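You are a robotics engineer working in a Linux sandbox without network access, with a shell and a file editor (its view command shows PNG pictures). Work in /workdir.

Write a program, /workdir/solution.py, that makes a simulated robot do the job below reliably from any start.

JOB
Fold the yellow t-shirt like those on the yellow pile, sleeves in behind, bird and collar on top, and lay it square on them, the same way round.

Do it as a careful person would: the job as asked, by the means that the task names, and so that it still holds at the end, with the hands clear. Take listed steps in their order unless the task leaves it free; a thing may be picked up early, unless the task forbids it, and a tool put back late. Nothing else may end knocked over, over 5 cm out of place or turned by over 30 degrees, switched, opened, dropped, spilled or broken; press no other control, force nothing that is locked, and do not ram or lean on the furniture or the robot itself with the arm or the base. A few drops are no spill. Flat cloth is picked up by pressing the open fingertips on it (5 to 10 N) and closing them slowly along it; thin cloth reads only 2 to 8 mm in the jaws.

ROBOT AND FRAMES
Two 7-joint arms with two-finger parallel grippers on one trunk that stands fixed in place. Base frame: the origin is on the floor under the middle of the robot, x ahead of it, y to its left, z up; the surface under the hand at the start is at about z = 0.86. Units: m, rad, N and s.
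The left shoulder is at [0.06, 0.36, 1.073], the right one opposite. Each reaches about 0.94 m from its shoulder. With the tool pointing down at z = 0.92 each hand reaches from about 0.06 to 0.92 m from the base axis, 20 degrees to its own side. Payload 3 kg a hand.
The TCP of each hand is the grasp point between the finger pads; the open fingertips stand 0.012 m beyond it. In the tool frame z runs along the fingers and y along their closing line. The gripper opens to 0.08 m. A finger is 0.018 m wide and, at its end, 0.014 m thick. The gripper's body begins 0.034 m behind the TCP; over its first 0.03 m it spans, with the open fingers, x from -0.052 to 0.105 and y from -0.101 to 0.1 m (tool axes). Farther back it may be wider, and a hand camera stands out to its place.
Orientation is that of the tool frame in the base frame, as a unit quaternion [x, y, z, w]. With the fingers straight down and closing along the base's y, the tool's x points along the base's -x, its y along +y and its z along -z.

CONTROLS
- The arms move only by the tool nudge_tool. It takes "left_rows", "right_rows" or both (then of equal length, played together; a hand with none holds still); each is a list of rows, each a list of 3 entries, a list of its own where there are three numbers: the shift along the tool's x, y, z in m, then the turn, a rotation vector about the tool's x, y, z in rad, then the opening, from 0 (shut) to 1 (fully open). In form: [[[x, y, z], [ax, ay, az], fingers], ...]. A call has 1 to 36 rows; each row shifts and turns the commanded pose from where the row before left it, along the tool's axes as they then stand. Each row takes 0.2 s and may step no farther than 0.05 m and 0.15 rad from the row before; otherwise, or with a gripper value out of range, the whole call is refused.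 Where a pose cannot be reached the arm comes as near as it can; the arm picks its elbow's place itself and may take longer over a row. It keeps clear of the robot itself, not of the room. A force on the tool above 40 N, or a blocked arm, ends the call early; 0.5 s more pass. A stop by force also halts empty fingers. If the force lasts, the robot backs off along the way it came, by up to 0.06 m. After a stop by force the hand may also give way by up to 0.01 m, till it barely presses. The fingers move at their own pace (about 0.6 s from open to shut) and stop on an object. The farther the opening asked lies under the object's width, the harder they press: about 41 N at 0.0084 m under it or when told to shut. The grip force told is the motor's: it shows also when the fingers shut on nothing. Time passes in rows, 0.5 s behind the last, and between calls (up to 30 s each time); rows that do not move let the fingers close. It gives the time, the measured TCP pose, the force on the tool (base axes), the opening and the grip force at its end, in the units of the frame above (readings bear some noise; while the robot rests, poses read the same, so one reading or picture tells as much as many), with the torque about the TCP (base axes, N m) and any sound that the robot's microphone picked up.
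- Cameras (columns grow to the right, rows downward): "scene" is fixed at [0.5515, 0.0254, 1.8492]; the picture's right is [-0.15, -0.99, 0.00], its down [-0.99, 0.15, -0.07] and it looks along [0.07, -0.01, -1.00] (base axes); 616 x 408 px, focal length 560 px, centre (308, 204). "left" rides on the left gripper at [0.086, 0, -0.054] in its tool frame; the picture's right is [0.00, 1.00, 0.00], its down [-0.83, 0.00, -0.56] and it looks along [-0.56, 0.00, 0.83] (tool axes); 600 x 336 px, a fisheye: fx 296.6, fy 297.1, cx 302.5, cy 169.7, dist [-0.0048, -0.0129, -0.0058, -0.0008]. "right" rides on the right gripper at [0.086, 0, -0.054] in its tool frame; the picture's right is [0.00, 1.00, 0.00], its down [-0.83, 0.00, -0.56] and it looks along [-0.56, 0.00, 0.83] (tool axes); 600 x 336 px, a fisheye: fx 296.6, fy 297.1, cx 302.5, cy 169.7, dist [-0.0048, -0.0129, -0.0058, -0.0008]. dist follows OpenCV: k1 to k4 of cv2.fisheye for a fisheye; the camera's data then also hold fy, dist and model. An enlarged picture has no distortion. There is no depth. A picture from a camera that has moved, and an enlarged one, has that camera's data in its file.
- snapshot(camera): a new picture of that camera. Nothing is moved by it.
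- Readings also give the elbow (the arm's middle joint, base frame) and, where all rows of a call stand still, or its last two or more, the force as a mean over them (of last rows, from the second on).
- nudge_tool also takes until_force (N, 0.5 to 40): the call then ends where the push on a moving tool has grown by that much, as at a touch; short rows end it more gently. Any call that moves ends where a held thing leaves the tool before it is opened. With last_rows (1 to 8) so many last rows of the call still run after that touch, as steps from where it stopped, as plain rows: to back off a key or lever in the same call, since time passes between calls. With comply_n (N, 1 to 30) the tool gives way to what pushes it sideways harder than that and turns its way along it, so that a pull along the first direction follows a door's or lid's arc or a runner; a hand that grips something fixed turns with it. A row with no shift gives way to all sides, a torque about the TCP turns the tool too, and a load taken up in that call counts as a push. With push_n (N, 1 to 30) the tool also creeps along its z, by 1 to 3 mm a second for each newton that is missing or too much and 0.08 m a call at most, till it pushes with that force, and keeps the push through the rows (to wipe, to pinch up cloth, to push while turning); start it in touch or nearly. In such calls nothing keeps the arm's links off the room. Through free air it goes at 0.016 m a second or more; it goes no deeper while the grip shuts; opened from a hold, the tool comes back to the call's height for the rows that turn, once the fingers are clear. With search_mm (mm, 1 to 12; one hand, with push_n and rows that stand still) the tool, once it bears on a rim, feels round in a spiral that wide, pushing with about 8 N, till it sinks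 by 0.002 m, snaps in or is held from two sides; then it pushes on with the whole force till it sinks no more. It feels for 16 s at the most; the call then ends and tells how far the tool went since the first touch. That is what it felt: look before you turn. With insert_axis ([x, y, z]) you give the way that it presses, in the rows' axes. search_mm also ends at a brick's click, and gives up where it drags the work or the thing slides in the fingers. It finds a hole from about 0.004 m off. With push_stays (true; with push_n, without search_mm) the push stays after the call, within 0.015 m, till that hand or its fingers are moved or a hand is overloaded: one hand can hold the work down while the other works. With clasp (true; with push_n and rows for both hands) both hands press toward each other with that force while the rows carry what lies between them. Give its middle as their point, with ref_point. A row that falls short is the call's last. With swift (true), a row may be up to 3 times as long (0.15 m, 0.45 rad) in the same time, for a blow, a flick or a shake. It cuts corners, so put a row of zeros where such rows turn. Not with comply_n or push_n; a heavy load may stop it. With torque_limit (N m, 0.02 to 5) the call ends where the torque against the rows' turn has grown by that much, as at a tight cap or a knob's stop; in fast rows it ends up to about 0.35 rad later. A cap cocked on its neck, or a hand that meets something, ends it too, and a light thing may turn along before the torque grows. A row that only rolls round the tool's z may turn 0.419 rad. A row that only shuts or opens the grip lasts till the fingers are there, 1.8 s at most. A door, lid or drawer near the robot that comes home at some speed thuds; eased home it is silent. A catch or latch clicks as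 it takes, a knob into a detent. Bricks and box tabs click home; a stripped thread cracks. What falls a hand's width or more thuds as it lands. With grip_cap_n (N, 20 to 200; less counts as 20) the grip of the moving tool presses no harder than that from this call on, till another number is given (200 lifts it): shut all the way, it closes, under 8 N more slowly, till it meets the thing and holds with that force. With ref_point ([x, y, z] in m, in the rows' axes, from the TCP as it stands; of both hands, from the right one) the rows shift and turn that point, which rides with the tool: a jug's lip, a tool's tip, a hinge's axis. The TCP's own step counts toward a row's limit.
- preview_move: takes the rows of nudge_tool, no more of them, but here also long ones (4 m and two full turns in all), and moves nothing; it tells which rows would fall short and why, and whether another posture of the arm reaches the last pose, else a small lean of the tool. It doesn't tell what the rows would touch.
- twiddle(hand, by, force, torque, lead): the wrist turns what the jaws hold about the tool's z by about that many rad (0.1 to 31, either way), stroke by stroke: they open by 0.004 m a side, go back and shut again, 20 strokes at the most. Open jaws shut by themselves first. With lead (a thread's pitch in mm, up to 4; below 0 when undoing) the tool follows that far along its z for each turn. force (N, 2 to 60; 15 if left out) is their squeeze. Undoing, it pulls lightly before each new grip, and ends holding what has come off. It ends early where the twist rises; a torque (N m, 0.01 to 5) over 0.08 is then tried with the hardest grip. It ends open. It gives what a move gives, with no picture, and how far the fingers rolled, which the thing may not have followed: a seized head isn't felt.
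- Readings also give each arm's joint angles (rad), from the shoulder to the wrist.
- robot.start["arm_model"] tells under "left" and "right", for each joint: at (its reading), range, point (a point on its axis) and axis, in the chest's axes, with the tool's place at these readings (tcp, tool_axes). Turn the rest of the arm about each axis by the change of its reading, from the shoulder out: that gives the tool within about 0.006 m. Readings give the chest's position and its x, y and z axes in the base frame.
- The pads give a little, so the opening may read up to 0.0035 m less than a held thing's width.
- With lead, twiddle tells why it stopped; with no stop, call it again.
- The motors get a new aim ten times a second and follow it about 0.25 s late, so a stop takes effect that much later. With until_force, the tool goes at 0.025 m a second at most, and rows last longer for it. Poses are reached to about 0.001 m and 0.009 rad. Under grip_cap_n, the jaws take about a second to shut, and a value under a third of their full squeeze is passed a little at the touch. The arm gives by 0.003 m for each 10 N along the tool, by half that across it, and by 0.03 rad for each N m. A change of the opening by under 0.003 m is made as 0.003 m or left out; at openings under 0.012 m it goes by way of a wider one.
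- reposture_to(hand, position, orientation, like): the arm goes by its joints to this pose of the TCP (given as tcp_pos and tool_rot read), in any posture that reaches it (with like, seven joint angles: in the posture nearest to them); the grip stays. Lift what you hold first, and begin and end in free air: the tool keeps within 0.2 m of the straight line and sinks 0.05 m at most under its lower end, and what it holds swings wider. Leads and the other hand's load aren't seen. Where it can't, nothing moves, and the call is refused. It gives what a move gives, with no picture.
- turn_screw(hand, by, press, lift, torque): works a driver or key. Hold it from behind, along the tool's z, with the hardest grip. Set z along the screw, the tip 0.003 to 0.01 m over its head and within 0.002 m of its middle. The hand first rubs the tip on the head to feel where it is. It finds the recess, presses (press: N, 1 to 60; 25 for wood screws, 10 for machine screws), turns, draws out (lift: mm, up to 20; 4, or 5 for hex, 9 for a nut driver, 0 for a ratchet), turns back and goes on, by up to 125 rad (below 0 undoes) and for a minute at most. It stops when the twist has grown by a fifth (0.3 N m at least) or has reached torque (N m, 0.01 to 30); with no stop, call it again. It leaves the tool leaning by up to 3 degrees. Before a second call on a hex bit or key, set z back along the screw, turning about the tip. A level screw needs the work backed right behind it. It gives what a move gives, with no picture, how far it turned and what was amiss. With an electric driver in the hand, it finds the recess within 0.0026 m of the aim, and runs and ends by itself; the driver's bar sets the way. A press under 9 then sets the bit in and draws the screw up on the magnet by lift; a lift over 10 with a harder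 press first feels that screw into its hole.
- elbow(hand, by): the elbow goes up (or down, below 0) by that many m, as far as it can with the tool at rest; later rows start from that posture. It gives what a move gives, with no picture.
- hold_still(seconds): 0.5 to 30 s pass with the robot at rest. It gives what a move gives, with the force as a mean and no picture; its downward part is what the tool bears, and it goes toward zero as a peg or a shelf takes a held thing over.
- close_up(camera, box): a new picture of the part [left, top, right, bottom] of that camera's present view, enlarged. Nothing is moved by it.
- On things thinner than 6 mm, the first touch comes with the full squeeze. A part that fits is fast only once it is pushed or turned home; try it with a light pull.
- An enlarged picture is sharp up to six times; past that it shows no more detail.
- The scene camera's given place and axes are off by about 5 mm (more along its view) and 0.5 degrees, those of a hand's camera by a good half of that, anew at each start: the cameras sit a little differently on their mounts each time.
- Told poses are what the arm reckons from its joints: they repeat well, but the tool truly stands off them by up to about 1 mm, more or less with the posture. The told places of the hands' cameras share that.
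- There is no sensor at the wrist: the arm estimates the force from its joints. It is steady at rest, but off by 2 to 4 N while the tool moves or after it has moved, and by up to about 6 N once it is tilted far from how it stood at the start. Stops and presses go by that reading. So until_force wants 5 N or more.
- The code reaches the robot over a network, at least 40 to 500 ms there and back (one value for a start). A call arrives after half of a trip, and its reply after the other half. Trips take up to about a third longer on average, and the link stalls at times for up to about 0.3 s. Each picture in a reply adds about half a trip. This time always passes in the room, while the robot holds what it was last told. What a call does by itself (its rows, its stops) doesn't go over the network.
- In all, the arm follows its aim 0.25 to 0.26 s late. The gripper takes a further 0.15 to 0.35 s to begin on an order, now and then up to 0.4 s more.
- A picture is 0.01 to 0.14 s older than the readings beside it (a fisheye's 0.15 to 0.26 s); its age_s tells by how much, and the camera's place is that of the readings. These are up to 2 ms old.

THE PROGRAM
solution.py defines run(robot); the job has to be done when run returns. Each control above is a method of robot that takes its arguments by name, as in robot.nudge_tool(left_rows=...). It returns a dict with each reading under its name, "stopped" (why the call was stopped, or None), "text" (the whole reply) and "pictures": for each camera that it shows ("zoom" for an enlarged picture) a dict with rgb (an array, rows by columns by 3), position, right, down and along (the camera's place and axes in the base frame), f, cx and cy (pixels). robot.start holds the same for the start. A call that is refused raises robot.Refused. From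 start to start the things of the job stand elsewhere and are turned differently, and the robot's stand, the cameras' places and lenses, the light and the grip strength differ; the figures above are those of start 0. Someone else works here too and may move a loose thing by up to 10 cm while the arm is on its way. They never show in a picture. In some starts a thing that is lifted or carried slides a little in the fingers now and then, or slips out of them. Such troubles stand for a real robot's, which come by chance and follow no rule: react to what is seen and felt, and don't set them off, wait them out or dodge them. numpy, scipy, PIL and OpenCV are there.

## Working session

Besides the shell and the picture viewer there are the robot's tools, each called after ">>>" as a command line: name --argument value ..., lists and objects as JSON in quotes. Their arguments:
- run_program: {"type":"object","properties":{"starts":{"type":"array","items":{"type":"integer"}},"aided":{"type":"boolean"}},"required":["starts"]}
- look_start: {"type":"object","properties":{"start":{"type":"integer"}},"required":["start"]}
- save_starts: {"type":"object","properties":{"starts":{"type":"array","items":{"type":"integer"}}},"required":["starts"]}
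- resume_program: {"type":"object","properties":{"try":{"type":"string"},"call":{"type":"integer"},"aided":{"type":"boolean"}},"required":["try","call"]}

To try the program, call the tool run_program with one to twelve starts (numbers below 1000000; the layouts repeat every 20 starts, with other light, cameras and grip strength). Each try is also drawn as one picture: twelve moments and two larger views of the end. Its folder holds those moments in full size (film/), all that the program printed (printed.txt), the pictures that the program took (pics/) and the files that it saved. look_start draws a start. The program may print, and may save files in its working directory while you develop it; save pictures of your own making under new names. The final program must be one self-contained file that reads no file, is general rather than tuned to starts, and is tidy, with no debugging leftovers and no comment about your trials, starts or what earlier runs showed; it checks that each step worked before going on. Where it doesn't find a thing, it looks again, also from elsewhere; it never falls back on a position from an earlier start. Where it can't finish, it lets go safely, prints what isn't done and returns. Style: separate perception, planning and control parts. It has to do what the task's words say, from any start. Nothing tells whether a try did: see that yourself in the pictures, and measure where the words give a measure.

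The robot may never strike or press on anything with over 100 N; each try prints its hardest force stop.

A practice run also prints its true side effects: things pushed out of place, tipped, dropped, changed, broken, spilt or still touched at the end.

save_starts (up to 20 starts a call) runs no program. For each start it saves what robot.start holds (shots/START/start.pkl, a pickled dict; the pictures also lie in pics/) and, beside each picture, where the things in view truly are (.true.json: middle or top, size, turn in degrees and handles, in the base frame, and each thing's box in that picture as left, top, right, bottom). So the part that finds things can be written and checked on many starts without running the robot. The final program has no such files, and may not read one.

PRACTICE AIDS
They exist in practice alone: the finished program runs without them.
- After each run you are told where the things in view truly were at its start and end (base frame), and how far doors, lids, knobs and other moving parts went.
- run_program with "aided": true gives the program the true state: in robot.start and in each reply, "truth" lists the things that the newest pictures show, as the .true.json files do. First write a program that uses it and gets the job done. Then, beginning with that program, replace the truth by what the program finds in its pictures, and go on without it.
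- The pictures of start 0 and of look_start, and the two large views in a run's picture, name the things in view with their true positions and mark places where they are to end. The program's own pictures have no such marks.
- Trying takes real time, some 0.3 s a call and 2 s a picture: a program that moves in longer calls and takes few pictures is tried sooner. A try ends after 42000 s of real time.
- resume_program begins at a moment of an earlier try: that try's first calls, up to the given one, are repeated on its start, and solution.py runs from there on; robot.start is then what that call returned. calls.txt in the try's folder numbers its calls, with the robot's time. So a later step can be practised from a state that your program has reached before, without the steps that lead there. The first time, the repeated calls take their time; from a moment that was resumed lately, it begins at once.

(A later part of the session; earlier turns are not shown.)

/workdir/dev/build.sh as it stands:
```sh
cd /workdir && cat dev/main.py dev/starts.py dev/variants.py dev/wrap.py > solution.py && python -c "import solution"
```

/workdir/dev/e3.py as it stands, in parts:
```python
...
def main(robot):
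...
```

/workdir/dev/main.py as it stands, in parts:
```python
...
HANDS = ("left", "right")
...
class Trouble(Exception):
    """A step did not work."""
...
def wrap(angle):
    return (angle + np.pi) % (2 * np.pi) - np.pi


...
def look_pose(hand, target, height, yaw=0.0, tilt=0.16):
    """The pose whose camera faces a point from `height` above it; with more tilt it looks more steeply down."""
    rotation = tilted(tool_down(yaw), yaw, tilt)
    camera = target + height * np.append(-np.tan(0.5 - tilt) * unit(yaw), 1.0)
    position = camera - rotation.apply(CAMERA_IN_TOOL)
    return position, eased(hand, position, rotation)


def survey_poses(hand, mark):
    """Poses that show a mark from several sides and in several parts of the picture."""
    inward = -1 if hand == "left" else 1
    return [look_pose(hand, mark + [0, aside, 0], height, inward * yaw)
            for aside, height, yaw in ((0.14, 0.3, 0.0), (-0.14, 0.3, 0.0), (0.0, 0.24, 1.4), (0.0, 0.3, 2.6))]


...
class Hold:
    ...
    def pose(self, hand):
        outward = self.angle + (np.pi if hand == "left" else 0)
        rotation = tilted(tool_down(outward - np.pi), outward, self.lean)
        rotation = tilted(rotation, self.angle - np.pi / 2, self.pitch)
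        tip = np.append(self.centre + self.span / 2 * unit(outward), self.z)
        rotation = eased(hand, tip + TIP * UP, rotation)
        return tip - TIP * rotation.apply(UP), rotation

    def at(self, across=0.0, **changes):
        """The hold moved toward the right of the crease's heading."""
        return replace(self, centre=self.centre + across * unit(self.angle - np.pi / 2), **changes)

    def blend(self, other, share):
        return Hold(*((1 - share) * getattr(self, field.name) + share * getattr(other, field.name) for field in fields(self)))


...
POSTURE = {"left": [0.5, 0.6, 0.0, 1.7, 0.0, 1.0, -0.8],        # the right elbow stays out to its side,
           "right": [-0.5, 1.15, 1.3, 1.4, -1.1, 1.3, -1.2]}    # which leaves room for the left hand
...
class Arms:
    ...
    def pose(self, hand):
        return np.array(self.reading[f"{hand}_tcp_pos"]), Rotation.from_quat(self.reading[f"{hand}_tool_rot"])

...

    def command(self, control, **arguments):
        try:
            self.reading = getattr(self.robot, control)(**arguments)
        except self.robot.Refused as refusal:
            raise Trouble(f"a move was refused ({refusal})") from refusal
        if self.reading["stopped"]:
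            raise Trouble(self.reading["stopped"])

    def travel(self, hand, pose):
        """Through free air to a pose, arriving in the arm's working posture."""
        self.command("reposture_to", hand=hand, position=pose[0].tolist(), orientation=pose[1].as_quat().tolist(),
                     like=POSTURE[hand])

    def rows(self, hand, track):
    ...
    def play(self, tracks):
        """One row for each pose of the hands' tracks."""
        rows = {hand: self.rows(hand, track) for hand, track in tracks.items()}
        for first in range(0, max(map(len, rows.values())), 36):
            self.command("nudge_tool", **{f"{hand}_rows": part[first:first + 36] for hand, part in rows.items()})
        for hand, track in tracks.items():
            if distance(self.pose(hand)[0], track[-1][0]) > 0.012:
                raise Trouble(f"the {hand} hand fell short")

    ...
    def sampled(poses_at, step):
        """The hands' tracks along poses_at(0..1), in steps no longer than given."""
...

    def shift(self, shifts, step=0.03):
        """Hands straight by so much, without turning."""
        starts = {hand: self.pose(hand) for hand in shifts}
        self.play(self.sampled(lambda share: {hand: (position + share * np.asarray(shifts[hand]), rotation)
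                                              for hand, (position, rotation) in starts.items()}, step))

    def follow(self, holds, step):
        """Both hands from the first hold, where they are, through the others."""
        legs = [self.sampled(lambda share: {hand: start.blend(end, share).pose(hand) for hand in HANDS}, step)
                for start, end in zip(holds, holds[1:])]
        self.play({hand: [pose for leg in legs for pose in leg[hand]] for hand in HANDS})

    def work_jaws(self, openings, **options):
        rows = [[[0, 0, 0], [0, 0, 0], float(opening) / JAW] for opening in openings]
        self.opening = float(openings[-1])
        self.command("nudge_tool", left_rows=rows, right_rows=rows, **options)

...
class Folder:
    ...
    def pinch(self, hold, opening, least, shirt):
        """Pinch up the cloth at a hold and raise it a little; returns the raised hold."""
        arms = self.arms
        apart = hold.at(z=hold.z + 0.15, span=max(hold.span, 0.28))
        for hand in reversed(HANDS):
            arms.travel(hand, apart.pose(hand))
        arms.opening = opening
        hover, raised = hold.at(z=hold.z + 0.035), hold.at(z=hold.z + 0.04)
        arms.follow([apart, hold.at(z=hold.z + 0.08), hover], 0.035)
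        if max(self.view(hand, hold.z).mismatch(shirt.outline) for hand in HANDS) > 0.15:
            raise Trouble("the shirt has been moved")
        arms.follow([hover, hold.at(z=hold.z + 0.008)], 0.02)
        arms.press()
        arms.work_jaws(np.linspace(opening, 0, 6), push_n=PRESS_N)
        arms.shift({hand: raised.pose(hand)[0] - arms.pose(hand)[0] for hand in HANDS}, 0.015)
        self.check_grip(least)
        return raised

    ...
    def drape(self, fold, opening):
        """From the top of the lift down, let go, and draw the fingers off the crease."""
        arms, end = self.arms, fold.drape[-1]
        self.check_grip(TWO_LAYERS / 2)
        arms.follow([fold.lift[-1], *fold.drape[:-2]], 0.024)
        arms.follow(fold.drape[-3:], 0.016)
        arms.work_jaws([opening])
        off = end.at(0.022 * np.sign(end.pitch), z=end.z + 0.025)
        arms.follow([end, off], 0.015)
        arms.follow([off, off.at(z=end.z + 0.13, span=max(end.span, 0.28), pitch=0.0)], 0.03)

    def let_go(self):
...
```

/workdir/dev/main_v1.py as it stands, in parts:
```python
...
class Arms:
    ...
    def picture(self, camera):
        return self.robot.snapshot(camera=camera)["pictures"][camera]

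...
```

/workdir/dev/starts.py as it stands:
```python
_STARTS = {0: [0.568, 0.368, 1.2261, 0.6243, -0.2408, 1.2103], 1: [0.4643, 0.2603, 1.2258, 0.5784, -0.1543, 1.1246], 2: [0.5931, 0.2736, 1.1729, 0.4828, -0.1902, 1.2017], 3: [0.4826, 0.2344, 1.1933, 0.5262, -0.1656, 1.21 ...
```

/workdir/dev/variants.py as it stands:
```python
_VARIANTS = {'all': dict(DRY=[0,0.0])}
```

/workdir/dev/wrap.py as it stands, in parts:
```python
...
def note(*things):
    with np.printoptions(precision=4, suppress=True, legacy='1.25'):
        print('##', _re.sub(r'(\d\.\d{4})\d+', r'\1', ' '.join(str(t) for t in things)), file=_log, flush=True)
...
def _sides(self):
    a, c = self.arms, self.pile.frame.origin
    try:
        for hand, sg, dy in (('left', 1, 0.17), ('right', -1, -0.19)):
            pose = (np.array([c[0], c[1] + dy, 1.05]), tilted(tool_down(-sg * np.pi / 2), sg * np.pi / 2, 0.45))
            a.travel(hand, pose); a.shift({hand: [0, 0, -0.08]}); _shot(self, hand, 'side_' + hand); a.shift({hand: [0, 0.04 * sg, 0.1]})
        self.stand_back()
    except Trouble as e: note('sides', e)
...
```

```bash
cd /workdir && python - <<'E'
s=open('dev/main.py').read()
def rep(a,b):
    global s
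    assert s.count(a)==1,(s.count(a),a)
    s=s.replace(a,b)
rep('''    """Poses that show a mark from several sides and in several parts of the picture."""
    inward = -1 if hand == "left" else 1
    return [look_pose(hand, mark + [0, aside, 0], height, inward * yaw)
            for aside, height, yaw in ((0.14, 0.3, 0.0), (-0.14, 0.3, 0.0), (0.0, 0.24, 1.4), (0.0, 0.3, 2.6))]
''','''    """Poses that show a mark from several sides and slants, and in several parts of the picture."""
    inward = -1 if hand == "left" else 1
    return [look_pose(hand, mark + [0, aside, 0], height, inward * yaw, tilt) for aside, height, yaw, tilt in (
        (0.14, 0.3, 0.0, 0.16), (-0.14, 0.3, 0.0, 0.16), (0.0, 0.26, 0.0, 0.42), (0.0, 0.22, 1.4, -0.25), (0.0, 0.26, 2.6, 0.16))]
''')
rep('''    def command(self, control, **arguments):
        try:
            self.reading = getattr(self.robot, control)(**arguments)
        except self.robot.Refused as refusal:
            raise Trouble(f"a move was refused ({refusal})") from refusal
        if self.reading["stopped"]:
            raise Trouble(self.reading["stopped"])

    def travel(self, hand, pose):
        """Through free air to a pose, arriving in the arm's working posture."""
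        self.command("reposture_to", hand=hand, position=pose[0].tolist(), orientation=pose[1].as_quat().tolist(),
                     like=POSTURE[hand])
''','''    def note(self, reading):
        self.reading = reading
        if reading["stopped"]:
            raise Trouble(reading["stopped"])

    def nudge(self, **arguments):
        try:
            self.note(self.robot.nudge_tool(**arguments))
        except self.robot.Refused as refusal:
            raise Trouble(f"a move was refused ({refusal})") from refusal

    def travel(self, hand, pose):
        """Through free air to a pose: into the arm's working posture if there is a way, else straight."""
        try:
            self.note(self.robot.reposture_to(hand=hand, position=pose[0].tolist(),
                                              orientation=pose[1].as_quat().tolist(), like=POSTURE[hand]))
        except self.robot.Refused:
            self.straight({hand: pose}, 0.035)
''')
rep('''self.command("nudge_tool", **{f"{hand}_rows"''','''self.nudge(**{f"{hand}_rows"''')
rep('''self.command("nudge_tool", left_rows=rows''','''self.nudge(left_rows=rows''')
rep('''    def shift(self, shifts, step=0.03):
        """Hands straight by so much, without turning."""
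        starts = {hand: self.pose(hand) for hand in shifts}
        self.play(self.sampled(lambda share: {hand: (position + share * np.asarray(shifts[hand]), rotation)
                                              for hand, (position, rotation) in starts.items()}, step))
''','''    def straight(self, targets, step):
        def between(start, end, share):
            turn = (start[1].inv() * end[1]).as_rotvec()
            return start[0] + share * (end[0] - start[0]), start[1] * Rotation.from_rotvec(share * turn)

        starts = {hand: self.pose(hand) for hand in targets}
        self.play(self.sampled(lambda share: {hand: between(starts[hand], targets[hand], share) for hand in targets}, step))

    def shift(self, shifts):
        """Hands straight by so much, without turning."""
        self.straight({hand: (self.pose(hand)[0] + shifts[hand], self.pose(hand)[1]) for hand in shifts}, 0.03)
''')
rep('''        apart = hold.at(z=hold.z + 0.15, span=max(hold.span, 0.28))
        for hand in reversed(HANDS):
            arms.travel(hand, apart.pose(hand))
        arms.opening = opening
        hover, raised = hold.at(z=hold.z + 0.035), hold.at(z=hold.z + 0.04)
        arms.follow([apart, hold.at(z=hold.z + 0.08), hover], 0.035)
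''','''        for hand in reversed(HANDS):
            arms.travel(hand, hold.aloof().pose(hand))
        arms.opening = opening
        hover, raised = hold.at(z=hold.z + 0.035), hold.at(z=hold.z + 0.04)
        arms.follow([hold.aloof(), hold.at(z=hold.z + 0.08), hover], 0.035)
''')
rep('''        arms.shift({hand: raised.pose(hand)[0] - arms.pose(hand)[0] for hand in HANDS}, 0.015)
''','''        arms.straight({hand: raised.pose(hand) for hand in HANDS}, 0.015)
''')
rep('''        arms.follow([off, off.at(z=end.z + 0.13, span=max(end.span, 0.28), pitch=0.0)], 0.03)
''','''        arms.follow([off, off.at(z=off.z + 0.04), off.aloof()], 0.03)
''')
rep('''    def blend(self, other, share):
''','''    def aloof(self):
        """High above the hold, with the hands apart and more nearly abreast, where the arms have room."""
        return replace(self, z=self.z + 0.14, span=max(self.span, 0.28), pitch=0.0,
                       angle=self.angle - 0.25 * wrap(self.angle + np.pi / 2))

    def blend(self, other, share):
''')
open('dev/main.py','w').write(s)
s=open('dev/wrap.py').read()
s=s.replace("a.shift({hand: [0, 0, -0.08]})","a.shift({hand: np.array([0, 0, -0.08])})")
open('dev/wrap.py','w').write(s)
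E
echo "_VARIANTS = {}" > dev/variants.py; sh dev/build.sh; grep -h -A12 'dry ok op1$' runs/010_start12/log.txt | cut -c1-200 | head -5; grep -c NOTE runs/010_*/log.txt; grep -h NOTE runs/010_*/log.txt | cut -c1-150| sed 's/[0-9.-]\+/N/g' | sort | uniq -c
```

```text
## dry ok op1
48 reposture_to {'hand': 'left'} real=171 t=79.8 l [0.5387, 0.3208, 1.1995] Fz-0.6 w0.0350 r [0.6134, -0.3059, 1.0483] Fz0.4 w0.0350
    Q [-0.216, -0.157, 0.269, 1.881, 0.049, 1.571, 0.042] [-1.292, 0.658, 1.595, 2.025, -0.705, 1.236, -0.463]
49 reposture_to {'hand': 'right'} real=180 t=83.7 l [0.5391, 0.3207, 1.1993] Fz1.0 w0.0350 r [0.5451, -0.1794, 1.3081] Fz-1.0 w0.0350
    Q [-0.215, -0.155, 0.267, 1.88, 0.049, 1.573, 0.04] [0.405, 0.04, -0.073, 1.377, 0.054, 1.878, 0.342]
runs/010_start0/log.txt:0
runs/010_start1/log.txt:0
runs/010_start11/log.txt:0
runs/010_start12/log.txt:0
runs/010_start13/log.txt:0
runs/010_start17/log.txt:0
runs/010_start4/log.txt:0
runs/010_start5/log.txt:0
runs/010_start7/log.txt:0
runs/010_start8/log.txt:0
```

>>> run_program --starts '[20,21,29,31,33,34,35,36,37,38,39,32]' --aided true

```text
start 20: the program ran to its end; ended at 219 s after 113 calls; force stops 0; side effects: none; picture: runs/011_start20/film.png
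truly, at the start (base frame, m): yellow t-shirt middle [0.642, -0.18, 0.862], its own corners (two of the hem, then the upper outer ends) [[0.484, -0.018, 0.862], [0.441, -0.284, 0.865], [0.696, -0.401, 0.863], [0.762, 0.012, 0.863]], the middle of its top edge [0.801, -0.206, 0.862], 100% lying open; folded yellow t-shirt middle [0.587, 0.285, 0.898], turned -109.0 degrees; folded yellow t-shirt middle [0.596, 0.279, 0.878], turned -111.0 degrees; shirt pile board middle [0.599, 0.286, 0.881], turned -110.0 degrees; separated paint bottle middle [0.88, 0.25, 0.908], turned 90.0 degrees; separated paint bottle middle [0.88, 0.18, 0.908], turned 90.0 degrees
truly, at the end (base frame, m): yellow t-shirt middle [0.579, 0.29, 0.922], its own corners (two of the hem, then the upper outer ends) [[0.671, 0.304, 0.923], [0.642, 0.207, 0.923], [0.614, 0.305, 0.921], [0.604, 0.253, 0.914]], the middle of its top edge [0.662, 0.267, 0.92], 28% lying open; folded yellow t-shirt middle [0.587, 0.285, 0.898], turned -109.0 degrees; folded yellow t-shirt middle [0.596, 0.279, 0.878], turned -111.0 degrees; shirt pile board middle [0.599, 0.286, 0.881], turned -110.0 degrees; separated paint bottle middle [0.88, 0.25, 0.908], turned 90.0 degrees; blunt pencil middle [0.851, 0.35, 0.864], turned -84.0 degrees; separated paint bottle middle [0.88, 0.18, 0.908], turned 90.0 degrees
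truly, parts that move: paint shaker switch turns from 0 (shut) to 36 (open) degrees: -0 at the start, -0 to -0 on the way, -0 at the end; ultrasonic run key slides from 0 (shut) to 4 (open) mm: -0 at the start, -0 to -0 on the way, -0 at the end; paint shaker cup turns from 0 (shut) to 360 (open) degrees: -0 at the start, -0 to -0 on the way, -0 at the end; shavings drawer slides from 0 (shut) to 78 (open) mm: 0 at the start, 0 to 0 on the way, 0 at the end
Done: the shirt lies folded on the pile.

start 21: the program ran to its end; ended at 241 s after 113 calls; force stops 0; side effects: none; picture: runs/011_start21/film.png
truly, at the start (base frame, m): yellow t-shirt middle [0.635, -0.18, 0.862], its own corners (two of the hem, then the upper outer ends) [[0.819, -0.312, 0.862], [0.816, -0.043, 0.865], [0.545, 0.028, 0.863], [0.55, -0.39, 0.863]], the middle of its top edge [0.474, -0.182, 0.862], 100% lying open; folded yellow t-shirt middle [0.59, 0.332, 0.898], turned -85.0 degrees; folded yellow t-shirt middle [0.6, 0.338, 0.878], turned -88.0 degrees; shirt pile board middle [0.6, 0.337, 0.881], turned -86.0 degrees; separated paint bottle middle [0.88, 0.25, 0.908], turned 90.0 degrees; blunt pencil middle [0.851, 0.35, 0.864], turned -84.0 degrees; airbrush colour cup middle [0.88, 0.01, 0.876], turned 90.0 degrees; separated paint bottle middle [0.88, 0.18, 0.908], turned 90.0 degrees; blunt pencil middle [0.851, 0.39, 0.864], turned -87.0 degrees
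truly, at the end (base frame, m): yellow t-shirt middle [0.582, 0.339, 0.921], its own corners (two of the hem, then the upper outer ends) [[0.647, 0.394, 0.922], [0.66, 0.295, 0.915], [0.626, 0.367, 0.914], [0.628, 0.322, 0.918]], the middle of its top edge [0.672, 0.348, 0.91], 30% lying open; folded yellow t-shirt middle [0.59, 0.332, 0.898], turned -85.0 degrees; folded yellow t-shirt middle [0.6, 0.338, 0.878], turned -88.0 degrees; shirt pile board middle [0.6, 0.337, 0.881], turned -86.0 degrees; blunt pencil middle [0.851, 0.35, 0.864], turned -84.0 degrees; separated paint bottle middle [0.88, 0.25, 0.908], turned 90.0 degrees; blunt pencil middle [0.851, 0.39, 0.864], turned -87.0 degrees; blunt pencil middle [0.851, 0.43, 0.864], turned -90.0 degrees
truly, parts that move: ultrasonic run key slides from 0 (shut) to 4 (open) mm: -0 at the start, -0 to -0 on the way, -0 at the end; paint shaker switch turns from 0 (shut) to 36 (open) degrees: -0 at the start, -0 to -0 on the way, -0 at the end; paint shaker cup turns from 0 (shut) to 360 (open) degrees: -0 at the start, -0 to -0 on the way, -0 at the end; shavings drawer slides from 0 (shut) to 78 (open) mm: 0 at the start, 0 to 0 on the way, 0 at the end
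Done: the shirt lies folded on the pile.

start 29: the program ran to its end; ended at 177 s after 100 calls; force stops 0; side effects: none; picture: runs/011_start29/film.png
truly, at the start (base frame, m): yellow t-shirt middle [0.642, -0.18, 0.862], its own corners (two of the hem, then the upper outer ends) [[0.481, -0.021, 0.862], [0.443, -0.287, 0.865], [0.699, -0.4, 0.863], [0.759, 0.014, 0.863]], the middle of its top edge [0.802, -0.203, 0.862], 100% lying open; folded yellow t-shirt middle [0.563, 0.301, 0.898], turned -89.0 degrees; folded yellow t-shirt middle [0.571, 0.304, 0.878], turned -91.0 degrees; shirt pile board middle [0.573, 0.306, 0.881], turned -90.0 degrees; airbrush colour cup middle [0.88, 0.01, 0.876], turned 90.0 degrees
truly, at the end (base frame, m): yellow t-shirt middle [0.642, -0.141, 0.867], its own corners (two of the hem, then the upper outer ends) [[0.546, 0.002, 0.862], [0.503, -0.041, 0.861], [0.715, -0.18, 0.865], [0.656, -0.24, 0.861]], the middle of its top edge [0.744, -0.25, 0.862], 50% lying open; folded yellow t-shirt middle [0.563, 0.301, 0.898], turned -89.0 degrees; folded yellow t-shirt middle [0.571, 0.304, 0.878], turned -91.0 degrees; shirt pile board middle [0.573, 0.306, 0.881], turned -90.0 degrees
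truly, parts that move: ultrasonic run key slides from 0 (shut) to 4 (open) mm: -0 at the start, -0 to -0 on the way, -0 at the end; paint shaker switch turns from 0 (shut) to 36 (open) degrees: -0 at the start, -0 to -0 on the way, -0 at the end; paint shaker cup turns from 0 (shut) to 360 (open) degrees: -0 at the start, -0 to -0 on the way, -0 at the end
Trying again: stopped in row 5 (left hand): the held thing left the tool; the commanded pose is now the measured one
Not done: the shirt's front no longer lies flat

start 31: the program ran to its end; ended at 203 s after 115 calls; force stops 0; side effects: none; picture: runs/011_start31/film.png
truly, at the start (base frame, m): yellow t-shirt middle [0.635, -0.18, 0.862], its own corners (two of the hem, then the upper outer ends) [[0.815, -0.318, 0.862], [0.819, -0.048, 0.865], [0.551, 0.031, 0.863], [0.544, -0.388, 0.863]], the middle of its top edge [0.474, -0.177, 0.862], 100% lying open; folded yellow t-shirt middle [0.546, 0.288, 0.898], turned -80.0 degrees; folded yellow t-shirt middle [0.555, 0.298, 0.878], turned -83.0 degrees; shirt pile board middle [0.556, 0.294, 0.881], turned -81.0 degrees; blunt pencil middle [0.851, 0.35, 0.864], turned -84.0 degrees; blunt pencil middle [0.851, 0.39, 0.864], turned -87.0 degrees; blunt pencil middle [0.851, 0.43, 0.864], turned -90.0 degrees; separated paint bottle middle [0.88, 0.25, 0.908], turned 90.0 degrees; separated paint bottle middle [0.88, 0.18, 0.908], turned 90.0 degrees
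truly, at the end (base frame, m): yellow t-shirt middle [0.537, 0.29, 0.922], its own corners (two of the hem, then the upper outer ends) [[0.603, 0.358, 0.914], [0.62, 0.259, 0.921], [0.573, 0.317, 0.913], [0.573, 0.266, 0.92]], the middle of its top edge [0.622, 0.315, 0.91], 29% lying open; folded yellow t-shirt middle [0.546, 0.288, 0.898], turned -80.0 degrees; folded yellow t-shirt middle [0.555, 0.298, 0.878], turned -83.0 degrees; shirt pile board middle [0.556, 0.294, 0.881], turned -81.0 degrees
truly, parts that move: painting bench top far left drawer slides from 0 (shut) to 601 (open) mm: 0 at the start, 0 to 0 on the way, 0 at the end; ultrasonic run key slides from 0 (shut) to 4 (open) mm: -0 at the start, -0 to -0 on the way, -0 at the end; paint shaker switch turns from 0 (shut) to 36 (open) degrees: -0 at the start, -0 to -0 on the way, -0 at the end; paint shaker cup turns from 0 (shut) to 360 (open) degrees: -0 at the start, -0 to -0 on the way, -0 at the end
Done: the shirt lies folded on the pile.

start 33: the program ran to its end; ended at 202 s after 112 calls; force stops 0; side effects: none; picture: runs/011_start33/film.png
truly, at the start (base frame, m): yellow t-shirt middle [0.635, -0.18, 0.862], its own corners (two of the hem, then the upper outer ends) [[0.824, -0.305, 0.862], [0.81, -0.037, 0.865], [0.537, 0.025, 0.863], [0.558, -0.393, 0.863]], the middle of its top edge [0.474, -0.188, 0.862], 100% lying open; folded yellow t-shirt middle [0.607, 0.281, 0.898], turned -86.0 degrees; folded yellow t-shirt middle [0.617, 0.286, 0.878], turned -89.0 degrees; shirt pile board middle [0.617, 0.286, 0.881], turned -87.0 degrees
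truly, at the end (base frame, m): yellow t-shirt middle [0.599, 0.281, 0.922], its own corners (two of the hem, then the upper outer ends) [[0.668, 0.32, 0.921], [0.673, 0.242, 0.919], [0.639, 0.294, 0.917], [0.639, 0.274, 0.917]], the middle of its top edge [0.688, 0.29, 0.91], 30% lying open; folded yellow t-shirt middle [0.607, 0.281, 0.898], turned -86.0 degrees; folded yellow t-shirt middle [0.617, 0.286, 0.878], turned -89.0 degrees; shirt pile board middle [0.617, 0.286, 0.881], turned -87.0 degrees; separated paint bottle middle [0.88, 0.25, 0.908], turned 90.0 degrees; separated paint bottle middle [0.88, 0.18, 0.908], turned 90.0 degrees; blunt pencil middle [0.851, 0.35, 0.864], turned -84.0 degrees; blunt pencil middle [0.851, 0.39, 0.864], turned -87.0 degrees
truly, parts that move: paint shaker switch turns from 0 (shut) to 36 (open) degrees: -0 at the start, -0 to -0 on the way, -0 at the end; ultrasonic run key slides from 0 (shut) to 4 (open) mm: -0 at the start, -0 to -0 on the way, -0 at the end; paint shaker cup turns from 0 (shut) to 360 (open) degrees: -0 at the start, -0 to -0 on the way, -0 at the end; shavings drawer slides from 0 (shut) to 78 (open) mm: 0 at the start, 0 to 0 on the way, 0 at the end
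Done: the shirt lies folded on the pile.

start 34: the program ran to its end; ended at 231 s after 112 calls; force stops 0; side effects: none; picture: runs/011_start34/film.png
truly, at the start (base frame, m): yellow t-shirt middle [0.635, -0.18, 0.862], its own corners (two of the hem, then the upper outer ends) [[0.809, -0.325, 0.862], [0.825, -0.057, 0.865], [0.56, 0.034, 0.863], [0.535, -0.383, 0.863]], the middle of its top edge [0.474, -0.17, 0.862], 100% lying open; folded yellow t-shirt middle [0.582, 0.301, 0.898], turned -99.0 degrees; folded yellow t-shirt middle [0.59, 0.296, 0.878], turned -102.0 degrees; shirt pile board middle [0.593, 0.305, 0.881], turned -100.0 degrees; separated paint bottle middle [0.88, 0.25, 0.908], turned 90.0 degrees; blunt pencil middle [0.851, 0.35, 0.864], turned -84.0 degrees
truly, at the end (base frame, m): yellow t-shirt middle [0.573, 0.305, 0.921], its own corners (two of the hem, then the upper outer ends) [[0.663, 0.323, 0.921], [0.644, 0.244, 0.917], [0.612, 0.308, 0.914], [0.606, 0.273, 0.922]], the middle of its top edge [0.659, 0.298, 0.918], 28% lying open; folded yellow t-shirt middle [0.582, 0.301, 0.898], turned -99.0 degrees; folded yellow t-shirt middle [0.59, 0.296, 0.878], turned -102.0 degrees; shirt pile board middle [0.593, 0.305, 0.881], turned -100.0 degrees; separated paint bottle middle [0.88, 0.25, 0.908], turned 90.0 degrees; blunt pencil middle [0.851, 0.35, 0.864], turned -84.0 degrees
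truly, parts that move: ultrasonic run key slides from 0 (shut) to 4 (open) mm: -0 at the start, -0 to -0 on the way, -0 at the end; paint shaker switch turns from 0 (shut) to 36 (open) degrees: -0 at the start, -0 to -0 on the way, -0 at the end; paint shaker cup turns from 0 (shut) to 360 (open) degrees: -0 at the start, -0 to -0 on the way, -0 at the end; shavings drawer slides from 0 (shut) to 78 (open) mm: 0 at the start, 0 to 0 on the way, 0 at the end
Done: the shirt lies folded on the pile.

start 35: the program ran to its end; ended at 209 s after 114 calls; force stops 0; side effects: none; picture: runs/011_start35/film.png
truly, at the start (base frame, m): yellow t-shirt middle [0.642, -0.18, 0.862], its own corners (two of the hem, then the upper outer ends) [[0.451, -0.058, 0.862], [0.47, -0.326, 0.865], [0.744, -0.382, 0.863], [0.715, 0.035, 0.863]], the middle of its top edge [0.803, -0.168, 0.862], 100% lying open; folded yellow t-shirt middle [0.59, 0.274, 0.898], turned -77.0 degrees; folded yellow t-shirt middle [0.598, 0.285, 0.878], turned -79.0 degrees; shirt pile board middle [0.599, 0.281, 0.881], turned -78.0 degrees; separated paint bottle middle [0.88, 0.25, 0.908], turned 90.0 degrees; blunt pencil middle [0.851, 0.35, 0.864], turned -84.0 degrees; blunt pencil middle [0.851, 0.39, 0.864], turned -87.0 degrees; airbrush colour cup middle [0.88, 0.01, 0.876], turned 90.0 degrees; blunt pencil middle [0.851, 0.43, 0.864], turned -90.0 degrees
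truly, at the end (base frame, m): yellow t-shirt middle [0.578, 0.272, 0.921], its own corners (two of the hem, then the upper outer ends) [[0.652, 0.323, 0.917], [0.673, 0.223, 0.919], [0.601, 0.306, 0.925], [0.618, 0.25, 0.913]], the middle of its top edge [0.662, 0.297, 0.915], 29% lying open; folded yellow t-shirt middle [0.59, 0.274, 0.898], turned -77.0 degrees; folded yellow t-shirt middle [0.598, 0.285, 0.878], turned -79.0 degrees; shirt pile board middle [0.599, 0.281, 0.881], turned -78.0 degrees; separated paint bottle middle [0.88, 0.25, 0.908], turned 90.0 degrees; separated paint bottle middle [0.88, 0.18, 0.908], turned 90.0 degrees; blunt pencil middle [0.851, 0.35, 0.864], turned -84.0 degrees
truly, parts that move: paint shaker switch turns from 0 (shut) to 36 (open) degrees: -0 at the start, -0 to -0 on the way, -0 at the end; ultrasonic run key slides from 0 (shut) to 4 (open) mm: -0 at the start, -0 to -0 on the way, -0 at the end; painting bench top left drawer slides from 0 (shut) to 601 (open) mm: 0 at the start, 0 to 0 on the way, 0 at the end; painting bench bottom left drawer slides from 0 (shut) to 601 (open) mm: 0 at the start, 0 to 0 on the way, 0 at the end; painting bench top far left drawer slides from 0 (shut) to 601 (open) mm: 0 at the start, 0 to 0 on the way, 0 at the end; painting bench bottom far left drawer slides from 0 (shut) to 601 (open) mm: 0 at the start, 0 to 0 on the way, 0 at the end; paint shaker cup turns from 0 (shut) to 360 (open) degrees: -0 at the start, -0 to -0 on the way, -0 at the end; shavings drawer slides from 0 (shut) to 78 (open) mm: 0 at the start, 0 to 0 on the way, 0 at the end
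Done: the shirt lies folded on the pile.

start 36: the program ran to its end; ended at 225 s after 113 calls; force stops 0; side effects: none; picture: runs/011_start36/film.png
truly, at the start (base frame, m): yellow t-shirt middle [0.642, -0.181, 0.862], its own corners (two of the hem, then the upper outer ends) [[0.491, -0.012, 0.862], [0.436, -0.275, 0.865], [0.685, -0.403, 0.863], [0.771, 0.006, 0.863]], the middle of its top edge [0.8, -0.214, 0.862], 100% lying open; folded yellow t-shirt middle [0.592, 0.249, 0.898], turned -73.0 degrees; folded yellow t-shirt middle [0.6, 0.261, 0.878], turned -76.0 degrees; shirt pile board middle [0.601, 0.257, 0.881], turned -75.0 degrees; airbrush colour cup middle [0.88, 0.01, 0.876], turned 90.0 degrees; separated paint bottle middle [0.88, 0.25, 0.908], turned 90.0 degrees; separated paint bottle middle [0.88, 0.18, 0.908], turned 90.0 degrees
truly, at the end (base frame, m): yellow t-shirt middle [0.58, 0.248, 0.92], its own corners (two of the hem, then the upper outer ends) [[0.645, 0.322, 0.916], [0.676, 0.224, 0.916], [0.6, 0.282, 0.92], [0.622, 0.232, 0.913]], the middle of its top edge [0.66, 0.276, 0.913], 29% lying open; folded yellow t-shirt middle [0.592, 0.249, 0.898], turned -73.0 degrees; folded yellow t-shirt middle [0.6, 0.261, 0.878], turned -76.0 degrees; shirt pile board middle [0.601, 0.257, 0.881], turned -75.0 degrees; separated paint bottle middle [0.88, 0.25, 0.908], turned 90.0 degrees; separated paint bottle middle [0.88, 0.18, 0.908], turned 90.0 degrees; blunt pencil middle [0.851, 0.35, 0.864], turned -84.0 degrees
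truly, parts that move: paint shaker switch turns from 0 (shut) to 36 (open) degrees: -0 at the start, -0 to -0 on the way, -0 at the end; ultrasonic run key slides from 0 (shut) to 4 (open) mm: -0 at the start, -0 to -0 on the way, -0 at the end; paint shaker cup turns from 0 (shut) to 360 (open) degrees: -0 at the start, -0 to -0 on the way, -0 at the end; shavings drawer slides from 0 (shut) to 78 (open) mm: 0 at the start, 0 to 0 on the way, 0 at the end
Done: the shirt lies folded on the pile.

start 37: the program ran to its end; ended at 201 s after 112 calls; force stops 0; side effects: none; picture: runs/011_start37/film.png
truly, at the start (base frame, m): yellow t-shirt middle [0.635, -0.181, 0.862], its own corners (two of the hem, then the upper outer ends) [[0.839, -0.28, 0.862], [0.789, -0.015, 0.865], [0.51, 0.009, 0.863], [0.587, -0.402, 0.863]], the middle of its top edge [0.477, -0.21, 0.862], 100% lying open; folded yellow t-shirt middle [0.597, 0.293, 0.898], turned -82.0 degrees; folded yellow t-shirt middle [0.606, 0.303, 0.878], turned -84.0 degrees; shirt pile board middle [0.606, 0.3, 0.881], turned -83.0 degrees
truly, at the end (base frame, m): yellow t-shirt middle [0.587, 0.291, 0.922], its own corners (two of the hem, then the upper outer ends) [[0.666, 0.337, 0.918], [0.677, 0.23, 0.919], [0.615, 0.311, 0.914], [0.622, 0.275, 0.921]], the middle of its top edge [0.672, 0.31, 0.918], 29% lying open; folded yellow t-shirt middle [0.597, 0.293, 0.898], turned -82.0 degrees; folded yellow t-shirt middle [0.606, 0.303, 0.878], turned -84.0 degrees; shirt pile board middle [0.606, 0.3, 0.881], turned -83.0 degrees; separated paint bottle middle [0.88, 0.25, 0.908], turned 90.0 degrees; blunt pencil middle [0.851, 0.35, 0.864], turned -84.0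 degrees; separated paint bottle middle [0.88, 0.18, 0.908], turned 90.0 degrees; blunt pencil middle [0.851, 0.39, 0.864], turned -87.0 degrees
truly, parts that move: paint shaker switch turns from 0 (shut) to 36 (open) degrees: -0 at the start, -0 to -0 on the way, -0 at the end; ultrasonic run key slides from 0 (shut) to 4 (open) mm: -0 at the start, -0 to -0 on the way, -0 at the end; paint shaker cup turns from 0 (shut) to 360 (open) degrees: -0 at the start, -0 to -0 on the way, -0 at the end; painting bench top left drawer slides from 0 (shut) to 601 (open) mm: 0 at the start, 0 to 0 on the way, 0 at the end; painting bench bottom left drawer slides from 0 (shut) to 601 (open) mm: 0 at the start, 0 to 0 on the way, 0 at the end; painting bench top far left drawer slides from 0 (shut) to 601 (open) mm: 0 at the start, 0 to 0 on the way, 0 at the end; shavings drawer slides from 0 (shut) to 78 (open) mm: 0 at the start, 0 to 0 on the way, 0 at the end
Done: the shirt lies folded on the pile.

start 38: the program ran to its end; ended at 201 s after 112 calls; force stops 0; side effects: none; picture: runs/011_start38/film.png
truly, at the start (base frame, m): yellow t-shirt middle [0.635, -0.18, 0.862], its own corners (two of the hem, then the upper outer ends) [[0.804, -0.331, 0.862], [0.829, -0.063, 0.865], [0.567, 0.037, 0.863], [0.528, -0.38, 0.863]], the middle of its top edge [0.475, -0.165, 0.862], 100% lying open; folded yellow t-shirt middle [0.577, 0.3, 0.898], turned -76.0 degrees; folded yellow t-shirt middle [0.585, 0.312, 0.878], turned -78.0 degrees; shirt pile board middle [0.586, 0.307, 0.881], turned -77.0 degrees
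truly, at the end (base frame, m): yellow t-shirt middle [0.565, 0.304, 0.921], its own corners (two of the hem, then the upper outer ends) [[0.626, 0.364, 0.913], [0.636, 0.282, 0.918], [0.608, 0.31, 0.914], [0.62, 0.302, 0.915]], the middle of its top edge [0.654, 0.336, 0.91], 31% lying open; folded yellow t-shirt middle [0.577, 0.3, 0.898], turned -76.0 degrees; folded yellow t-shirt middle [0.585, 0.312, 0.878], turned -78.0 degrees; shirt pile board middle [0.586, 0.307, 0.881], turned -77.0 degrees; separated paint bottle middle [0.88, 0.25, 0.908], turned 90.0 degrees
truly, parts that move: ultrasonic run key slides from 0 (shut) to 4 (open) mm: -0 at the start, -0 to -0 on the way, -0 at the end; paint shaker switch turns from 0 (shut) to 36 (open) degrees: -0 at the start, -0 to -0 on the way, -0 at the end; paint shaker cup turns from 0 (shut) to 360 (open) degrees: -0 at the start, -0 to -0 on the way, -0 at the end; shavings drawer slides from 0 (shut) to 78 (open) mm: 0 at the start, 0 to 0 on the way, 0 at the end
Done: the shirt lies folded on the pile.

start 39: the program ran to its end; ended at 164 s after 99 calls; force stops 0; side effects: none; picture: runs/011_start39/film.png
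truly, at the start (base frame, m): yellow t-shirt middle [0.642, -0.179, 0.862], its own corners (two of the hem, then the upper outer ends) [[0.45, -0.06, 0.862], [0.472, -0.328, 0.865], [0.747, -0.381, 0.863], [0.713, 0.036, 0.863]], the middle of its top edge [0.803, -0.166, 0.862], 100% lying open; folded yellow t-shirt middle [0.581, 0.275, 0.898], turned -87.0 degrees; folded yellow t-shirt middle [0.59, 0.28, 0.878], turned -90.0 degrees; shirt pile board middle [0.591, 0.281, 0.881], turned -88.0 degrees; separated paint bottle middle [0.88, 0.25, 0.908], turned 90.0 degrees; separated paint bottle middle [0.88, 0.18, 0.908], turned 90.0 degrees; blunt pencil middle [0.851, 0.35, 0.864], turned -84.0 degrees
truly, at the end (base frame, m): yellow t-shirt middle [0.643, -0.137, 0.868], its own corners (two of the hem, then the upper outer ends) [[0.559, 0.025, 0.862], [0.505, -0.039, 0.861], [0.718, -0.174, 0.865], [0.648, -0.223, 0.861]], the middle of its top edge [0.743, -0.246, 0.862], 50% lying open; folded yellow t-shirt middle [0.581, 0.275, 0.898], turned -87.0 degrees; folded yellow t-shirt middle [0.59, 0.28, 0.878], turned -90.0 degrees; shirt pile board middle [0.591, 0.281, 0.881], turned -88.0 degrees; separated paint bottle middle [0.88, 0.25, 0.908], turned 90.0 degrees
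truly, parts that move: paint shaker switch turns from 0 (shut) to 36 (open) degrees: -0 at the start, -0 to -0 on the way, -0 at the end; ultrasonic run key slides from 0 (shut) to 4 (open) mm: -0 at the start, -0 to -0 on the way, -0 at the end; painting bench top left drawer slides from 0 (shut) to 601 (open) mm: 0 at the start, 0 to 0 on the way, 0 at the end; painting bench bottom left drawer slides from 0 (shut) to 601 (open) mm: 0 at the start, 0 to 0 on the way, 0 at the end; painting bench top far left drawer slides from 0 (shut) to 601 (open) mm: 0 at the start, 0 to 0 on the way, 0 at the end; paint shaker cup turns from 0 (shut) to 360 (open) degrees: -0 at the start, -0 to -0 on the way, -0 at the end
Trying again: stopped in row 5 (left hand): the held thing left the tool; the commanded pose is now the measured one
Not done: the shirt's front no longer lies flat

start 32: the program ran to its end; ended at 198 s after 115 calls; force stops 0; side effects: none; picture: runs/011_start32/film.png
truly, at the start (base frame, m): yellow t-shirt middle [0.635, -0.18, 0.862], its own corners (two of the hem, then the upper outer ends) [[0.835, -0.287, 0.862], [0.795, -0.02, 0.865], [0.517, 0.014, 0.863], [0.579, -0.4, 0.863]], the middle of its top edge [0.476, -0.204, 0.862], 100% lying open; folded yellow t-shirt middle [0.582, 0.321, 0.898], turned -82.0 degrees; folded yellow t-shirt middle [0.591, 0.33, 0.878], turned -84.0 degrees; shirt pile board middle [0.592, 0.327, 0.881], turned -83.0 degrees; separated paint bottle middle [0.88, 0.25, 0.908], turned 90.0 degrees; blunt pencil middle [0.851, 0.35, 0.864], turned -84.0 degrees; separated paint bottle middle [0.88, 0.18, 0.908], turned 90.0 degrees; blunt pencil middle [0.851, 0.39, 0.864], turned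 -87.0 degrees; blunt pencil middle [0.851, 0.43, 0.864], turned -90.0 degrees
truly, at the end (base frame, m): yellow t-shirt middle [0.572, 0.321, 0.92], its own corners (two of the hem, then the upper outer ends) [[0.643, 0.382, 0.919], [0.648, 0.285, 0.918], [0.625, 0.332, 0.915], [0.604, 0.312, 0.918]], the middle of its top edge [0.658, 0.35, 0.915], 31% lying open; folded yellow t-shirt middle [0.582, 0.321, 0.898], turned -82.0 degrees; folded yellow t-shirt middle [0.591, 0.33, 0.878], turned -84.0 degrees; shirt pile board middle [0.592, 0.327, 0.881], turned -83.0 degrees; blunt pencil middle [0.851, 0.35, 0.864], turned -84.0 degrees; separated paint bottle middle [0.88, 0.25, 0.908], turned 90.0 degrees; blunt pencil middle [0.851, 0.39, 0.864], turned -87.0 degrees
truly, parts that move: ultrasonic run key slides from 0 (shut) to 4 (open) mm: -0 at the start, -0 to -0 on the way, -0 at the end; paint shaker switch turns from 0 (shut) to 36 (open) degrees: -0 at the start, -0 to -0 on the way, -0 at the end; paint shaker cup turns from 0 (shut) to 360 (open) degrees: -0 at the start, -0 to -0 on the way, -0 at the end; painting bench top left drawer slides from 0 (shut) to 601 (open) mm: 0 at the start, 0 to 0 on the way, 0 at the end; painting bench bottom left drawer slides from 0 (shut) to 601 (open) mm: 0 at the start, 0 to 0 on the way, 0 at the end; painting bench top far left drawer slides from 0 (shut) to 601 (open) mm: 0 at the start, 0 to 0 on the way, 0 at the end; painting bench bottom far left drawer slides from 0 (shut) to 601 (open) mm: 0 at the start, 0 to 0 on the way, 0 at the end; shavings drawer slides from 0 (shut) to 78 (open) mm: 0 at the start, 0 to 0 on the way, 0 at the end
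Not done: the shirt lies on the pile, but its size is not the pile's
```

```bash
cd /workdir; for n in 29 39; do grep -v -E '^    (Q|TRUTH)' runs/011_start$n/log.txt | cut -c1-200 | sed -n '/## pinched/,$p' | tail -n 42 | head -32; echo; done
```

```text
67 nudge_tool {'left_rows': 3} real=1234 t=112.3 l [0.4912, -0.0632, 0.909] Fz-1.7 w0.0031 r [0.6897, -0.2847, 0.9111] Fz0.7 w0.0031
## pinched 3.1/3.1
68 nudge_tool {'left_rows': 8} real=1300 t=115.2 l [0.5703, 0.0087, 1.0143] Fz-0.7 w0.0031 r [0.7709, -0.2118, 1.017] Fz1.5 w0.0031
69 nudge_tool {'left_rows': 5} real=1357 t=117.5 l [0.5374, -0.0229, 0.9196] Fz-0.9 w0.0031 r [0.7353, -0.2408, 0.9181] Fz2.5 w0.0028
70 nudge_tool {'left_rows': 5} real=1401 t=119.3 l [0.488, -0.0672, 0.8866] Fz0.0 w0.0031 r [0.6871, -0.2871, 0.8873] Fz0.3 w0.0028
71 nudge_tool {'left_rows': 1} real=1431 t=121.4 l [0.4884, -0.0678, 0.8866] Fz0.2 w0.0350 r [0.6875, -0.2885, 0.8866] Fz1.1 w0.0350
72 nudge_tool {'left_rows': 3} real=1437 t=122.5 l [0.472, -0.0816, 0.9121] Fz-0.3 w0.0350 r [0.6709, -0.301, 0.9115] Fz0.4 w0.0350
73 nudge_tool {'left_rows': 7} real=1442 t=124.7 l [0.497, -0.0625, 1.053] Fz-2.7 w0.0350 r [0.6535, -0.3145, 1.0535] Fz-0.5 w0.0350
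74 reposture_to {'hand': 'left'} real=1449 t=127.4 l [0.5179, 0.3007, 1.1782] Fz-1.7 w0.0350 r [0.6535, -0.3144, 1.0535] Fz-0.9 w0.0350
75 reposture_to {'hand': 'right'} real=1456 t=130.9 l [0.5181, 0.3005, 1.1781] Fz-1.8 w0.0350 r [0.5251, -0.1566, 1.2779] Fz2.1 w0.0350
76 nudge_tool {'left_rows': 1} real=1459 t=132.4 l [0.518, 0.3006, 1.1781] Fz-1.9 w0.0800 r [0.5252, -0.1569, 1.2781] Fz0.8 w0.0800
77 snapshot {'camera': 'left'} real=1462
## placed_by (array([0.0001, 0.0007]), -0.0003, 0.0007)
78 reposture_to {'hand': 'right'} real=1464 t=133.4 l [0.518, 0.3007, 1.1781] Fz-1.8 w0.0800 r [0.5252, -0.1569, 1.278] Fz0.7 w0.0800
79 snapshot {'camera': 'right'} real=1466
## look Frame(origin=array([ 0.529 , -0.0064]), angle=-0.8500) [[71, 69, 68, 67, 69], [80, 78, 75, 74, 74]]
## strip Slab(frame=Frame(origin=array([ 0.639 , -0.1376]), angle=-0.8430), length=0.3440, width=0.1433) (Hold(centre=array([ 0.6365, -0.1345]), angle=-2.4138, span=0.1134, z=0.868, lean=0.13, pitch=0
80 reposture_to {'hand': 'right'} real=1471 t=136.0 l [0.518, 0.3005, 1.1781] Fz-2.4 w0.0800 r [0.5523, -0.249, 1.02] Fz2.4 w0.0800
81 reposture_to {'hand': 'left'} real=1478 t=138.9 l [0.7196, -0.0204, 1.0202] Fz-0.2 w0.0800 r [0.5526, -0.2488, 1.0199] Fz2.4 w0.0800
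82 nudge_tool {'left_rows': 6} real=1482 t=140.7 l [0.6801, -0.0965, 0.9151] Fz-1.7 w0.0521 r [0.5932, -0.1737, 0.9147] Fz2.0 w0.0521
83 snapshot {'camera': 'left'} real=1485
## mismatch 0.1051
84 snapshot {'camera': 'right'} real=1487
## mismatch 0.1053
85 nudge_tool {'left_rows': 2} real=1498 t=142.2 l [0.6805, -0.0958, 0.8883] Fz0.1 w0.0521 r [0.5934, -0.173, 0.8885] Fz1.0 w0.0521
86 nudge_tool {'left_rows': 8, 'push_n': 8} real=1557 t=144.3 l [0.6795, -0.0964, 0.8774] Fz7.5 w0.0521 r [0.5942, -0.1717, 0.8781] Fz3.7 w0.0518
87 nudge_tool {'left_rows': 8, 'push_n': 8} real=1620 t=146.5 l [0.6795, -0.0964, 0.8774] Fz7.8 w0.0521 r [0.5947, -0.1714, 0.8772] Fz7.7 w0.0518
88 nudge_tool {'left_rows': 6, 'push_n': 8} real=1716 t=149.3 l [0.6797, -0.0976, 0.8781] Fz1.7 w0.0093 r [0.5952, -0.1711, 0.8777] Fz2.8 w0.0109
    NOTE stopped in row 5 (left hand): the held thing left the tool; the commanded pose is now the measured one
89 nudge_tool {'left_rows': 1} real=1877 t=154.9 l [0.6795, -0.0977, 0.8781] Fz1.2 w0.0074 r [0.5952, -0.171, 0.8777] Fz3.0 w0.0062
90 nudge_tool {'left_rows': 1} real=2053 t=160.4 l [0.6794, -0.0977, 0.8778] Fz0.8 w0.0353 r [0.5952, -0.171, 0.8775] Fz2.5 w0.0350
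91 nudge_tool {'left_rows': 6} real=2073 t=162.2 l [0.6809, -0.0972, 1.0294] Fz-2.6 w0.0353 r [0.5956, -0.1711, 1.0297] Fz-0.9 w0.0353

66 nudge_tool {'left_rows': 6, 'push_n': 8} real=1261 t=115.0 l [0.4912, -0.062, 0.8755] Fz8.1 w0.0059 r [0.6928, -0.2798, 0.8748] Fz7.5 w0.0067
67 nudge_tool {'left_rows': 3} real=1305 t=116.6 l [0.4911, -0.061, 0.9118] Fz-1.2 w0.0032 r [0.6909, -0.28, 0.9111] Fz0.2 w0.0034
## pinched 3.2/3.4
68 nudge_tool {'left_rows': 8} real=1354 t=118.8 l [0.5703, 0.0121, 1.0158] Fz0.9 w0.0032 r [0.7704, -0.2065, 1.0151] Fz0.2 w0.0034
69 nudge_tool {'left_rows': 5} real=1390 t=120.4 l [0.537, -0.0201, 0.9175] Fz0.4 w0.0029 r [0.7371, -0.2398, 0.9183] Fz0.3 w0.0032
70 nudge_tool {'left_rows': 5} real=1430 t=121.9 l [0.4875, -0.0648, 0.8875] Fz-0.5 w0.0029 r [0.6873, -0.2822, 0.8877] Fz0.3 w0.0032
71 nudge_tool {'left_rows': 1} real=1462 t=123.3 l [0.4875, -0.065, 0.8879] Fz0.0 w0.0349 r [0.6873, -0.2825, 0.8878] Fz0.2 w0.0353
72 nudge_tool {'left_rows': 3} real=1476 t=124.5 l [0.4717, -0.0793, 0.9113] Fz-0.2 w0.0349 r [0.6723, -0.2981, 0.9114] Fz0.4 w0.0353
73 nudge_tool {'left_rows': 7} real=1480 t=126.6 l [0.4969, -0.059, 1.0534] Fz0.4 w0.0349 r [0.6541, -0.3125, 1.0533] Fz0.3 w0.0353
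74 reposture_to {'hand': 'left'} real=1486 t=129.3 l [0.5373, 0.2743, 1.1795] Fz0.7 w0.0349 r [0.6538, -0.3135, 1.0534] Fz0.3 w0.0353
75 reposture_to {'hand': 'right'} real=1494 t=132.7 l [0.5378, 0.2729, 1.1794] Fz1.0 w0.0349 r [0.5268, -0.1547, 1.2784] Fz0.6 w0.0353
76 nudge_tool {'left_rows': 1} real=1497 t=134.1 l [0.5377, 0.2737, 1.1794] Fz0.6 w0.0799 r [0.5265, -0.1532, 1.2783] Fz1.3 w0.0797
77 snapshot {'camera': 'left'} real=1499
## placed_by (array([ 0.0003, -0.0003]), -0.0086, 0.0014)
78 reposture_to {'hand': 'right'} real=1501 t=135.1 l [0.5377, 0.2737, 1.1793] Fz0.6 w0.0799 r [0.5265, -0.1532, 1.2782] Fz1.3 w0.0797
79 snapshot {'camera': 'right'} real=1503
## look Frame(origin=array([ 0.5246, -0.0049]), angle=-0.8092) [[73, 70, 67, 64, 62], [74, 73, 73, 76, 77]]
## strip Slab(frame=Frame(origin=array([ 0.6397, -0.1303]), angle=-0.8360), length=0.3446, width=0.1409) (Hold(centre=array([ 0.6375, -0.1269]), angle=-2.4068, span=0.1110, z=0.868, lean=0.13, pitch=0
80 reposture_to {'hand': 'right'} real=1509 t=137.6 l [0.5377, 0.2736, 1.1793] Fz0.0 w0.0799 r [0.5549, -0.2424, 1.0206] Fz0.4 w0.0797
81 reposture_to {'hand': 'left'} real=1516 t=140.6 l [0.7207, -0.0122, 1.02] Fz1.6 w0.0799 r [0.5548, -0.2423, 1.0207] Fz0.3 w0.0797
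82 nudge_tool {'left_rows': 6} real=1521 t=142.3 l [0.6796, -0.0891, 0.9151] Fz1.4 w0.0518 r [0.5953, -0.1649, 0.9142] Fz0.2 w0.0517
83 snapshot {'camera': 'left'} real=1523
## mismatch 0.0783
84 snapshot {'camera': 'right'} real=1525
## mismatch 0.0690
85 nudge_tool {'left_rows': 2} real=1538 t=143.8 l [0.6799, -0.0883, 0.8884] Fz1.1 w0.0518 r [0.5952, -0.1649, 0.8886] Fz0.5 w0.0517
86 nudge_tool {'left_rows': 8, 'push_n': 8} real=1595 t=146.0 l [0.6793, -0.0896, 0.8772] Fz7.9 w0.0518 r [0.5966, -0.1636, 0.8767] Fz8.2 w0.0517
87 nudge_tool {'left_rows': 6, 'push_n': 8} real=1698 t=149.3 l [0.6796, -0.0897, 0.8776] Fz2.7 w0.0094 r [0.5966, -0.1628, 0.8776] Fz2.7 w0.0088
    NOTE stopped in row 5 (left hand): the held thing left the tool; the commanded pose is now the measured one
88 nudge_tool {'left_rows': 1} real=1745 t=150.8 l [0.6796, -0.0897, 0.8777] Fz2.6 w0.0068 r [0.5963, -0.1629, 0.8776] Fz2.5 w0.0065
89 nudge_tool {'left_rows': 1} real=1778 t=151.9 l [0.6796, -0.0896, 0.8776] Fz2.6 w0.0347 r [0.5963, -0.1629, 0.8774] Fz2.4 w0.0353
90 nudge_tool {'left_rows': 6} real=1798 t=153.7 l [0.6799, -0.0891, 1.0294] Fz0.3 w0.0349 r [0.5969, -0.1642, 1.0295] Fz0.0 w0.0355
```

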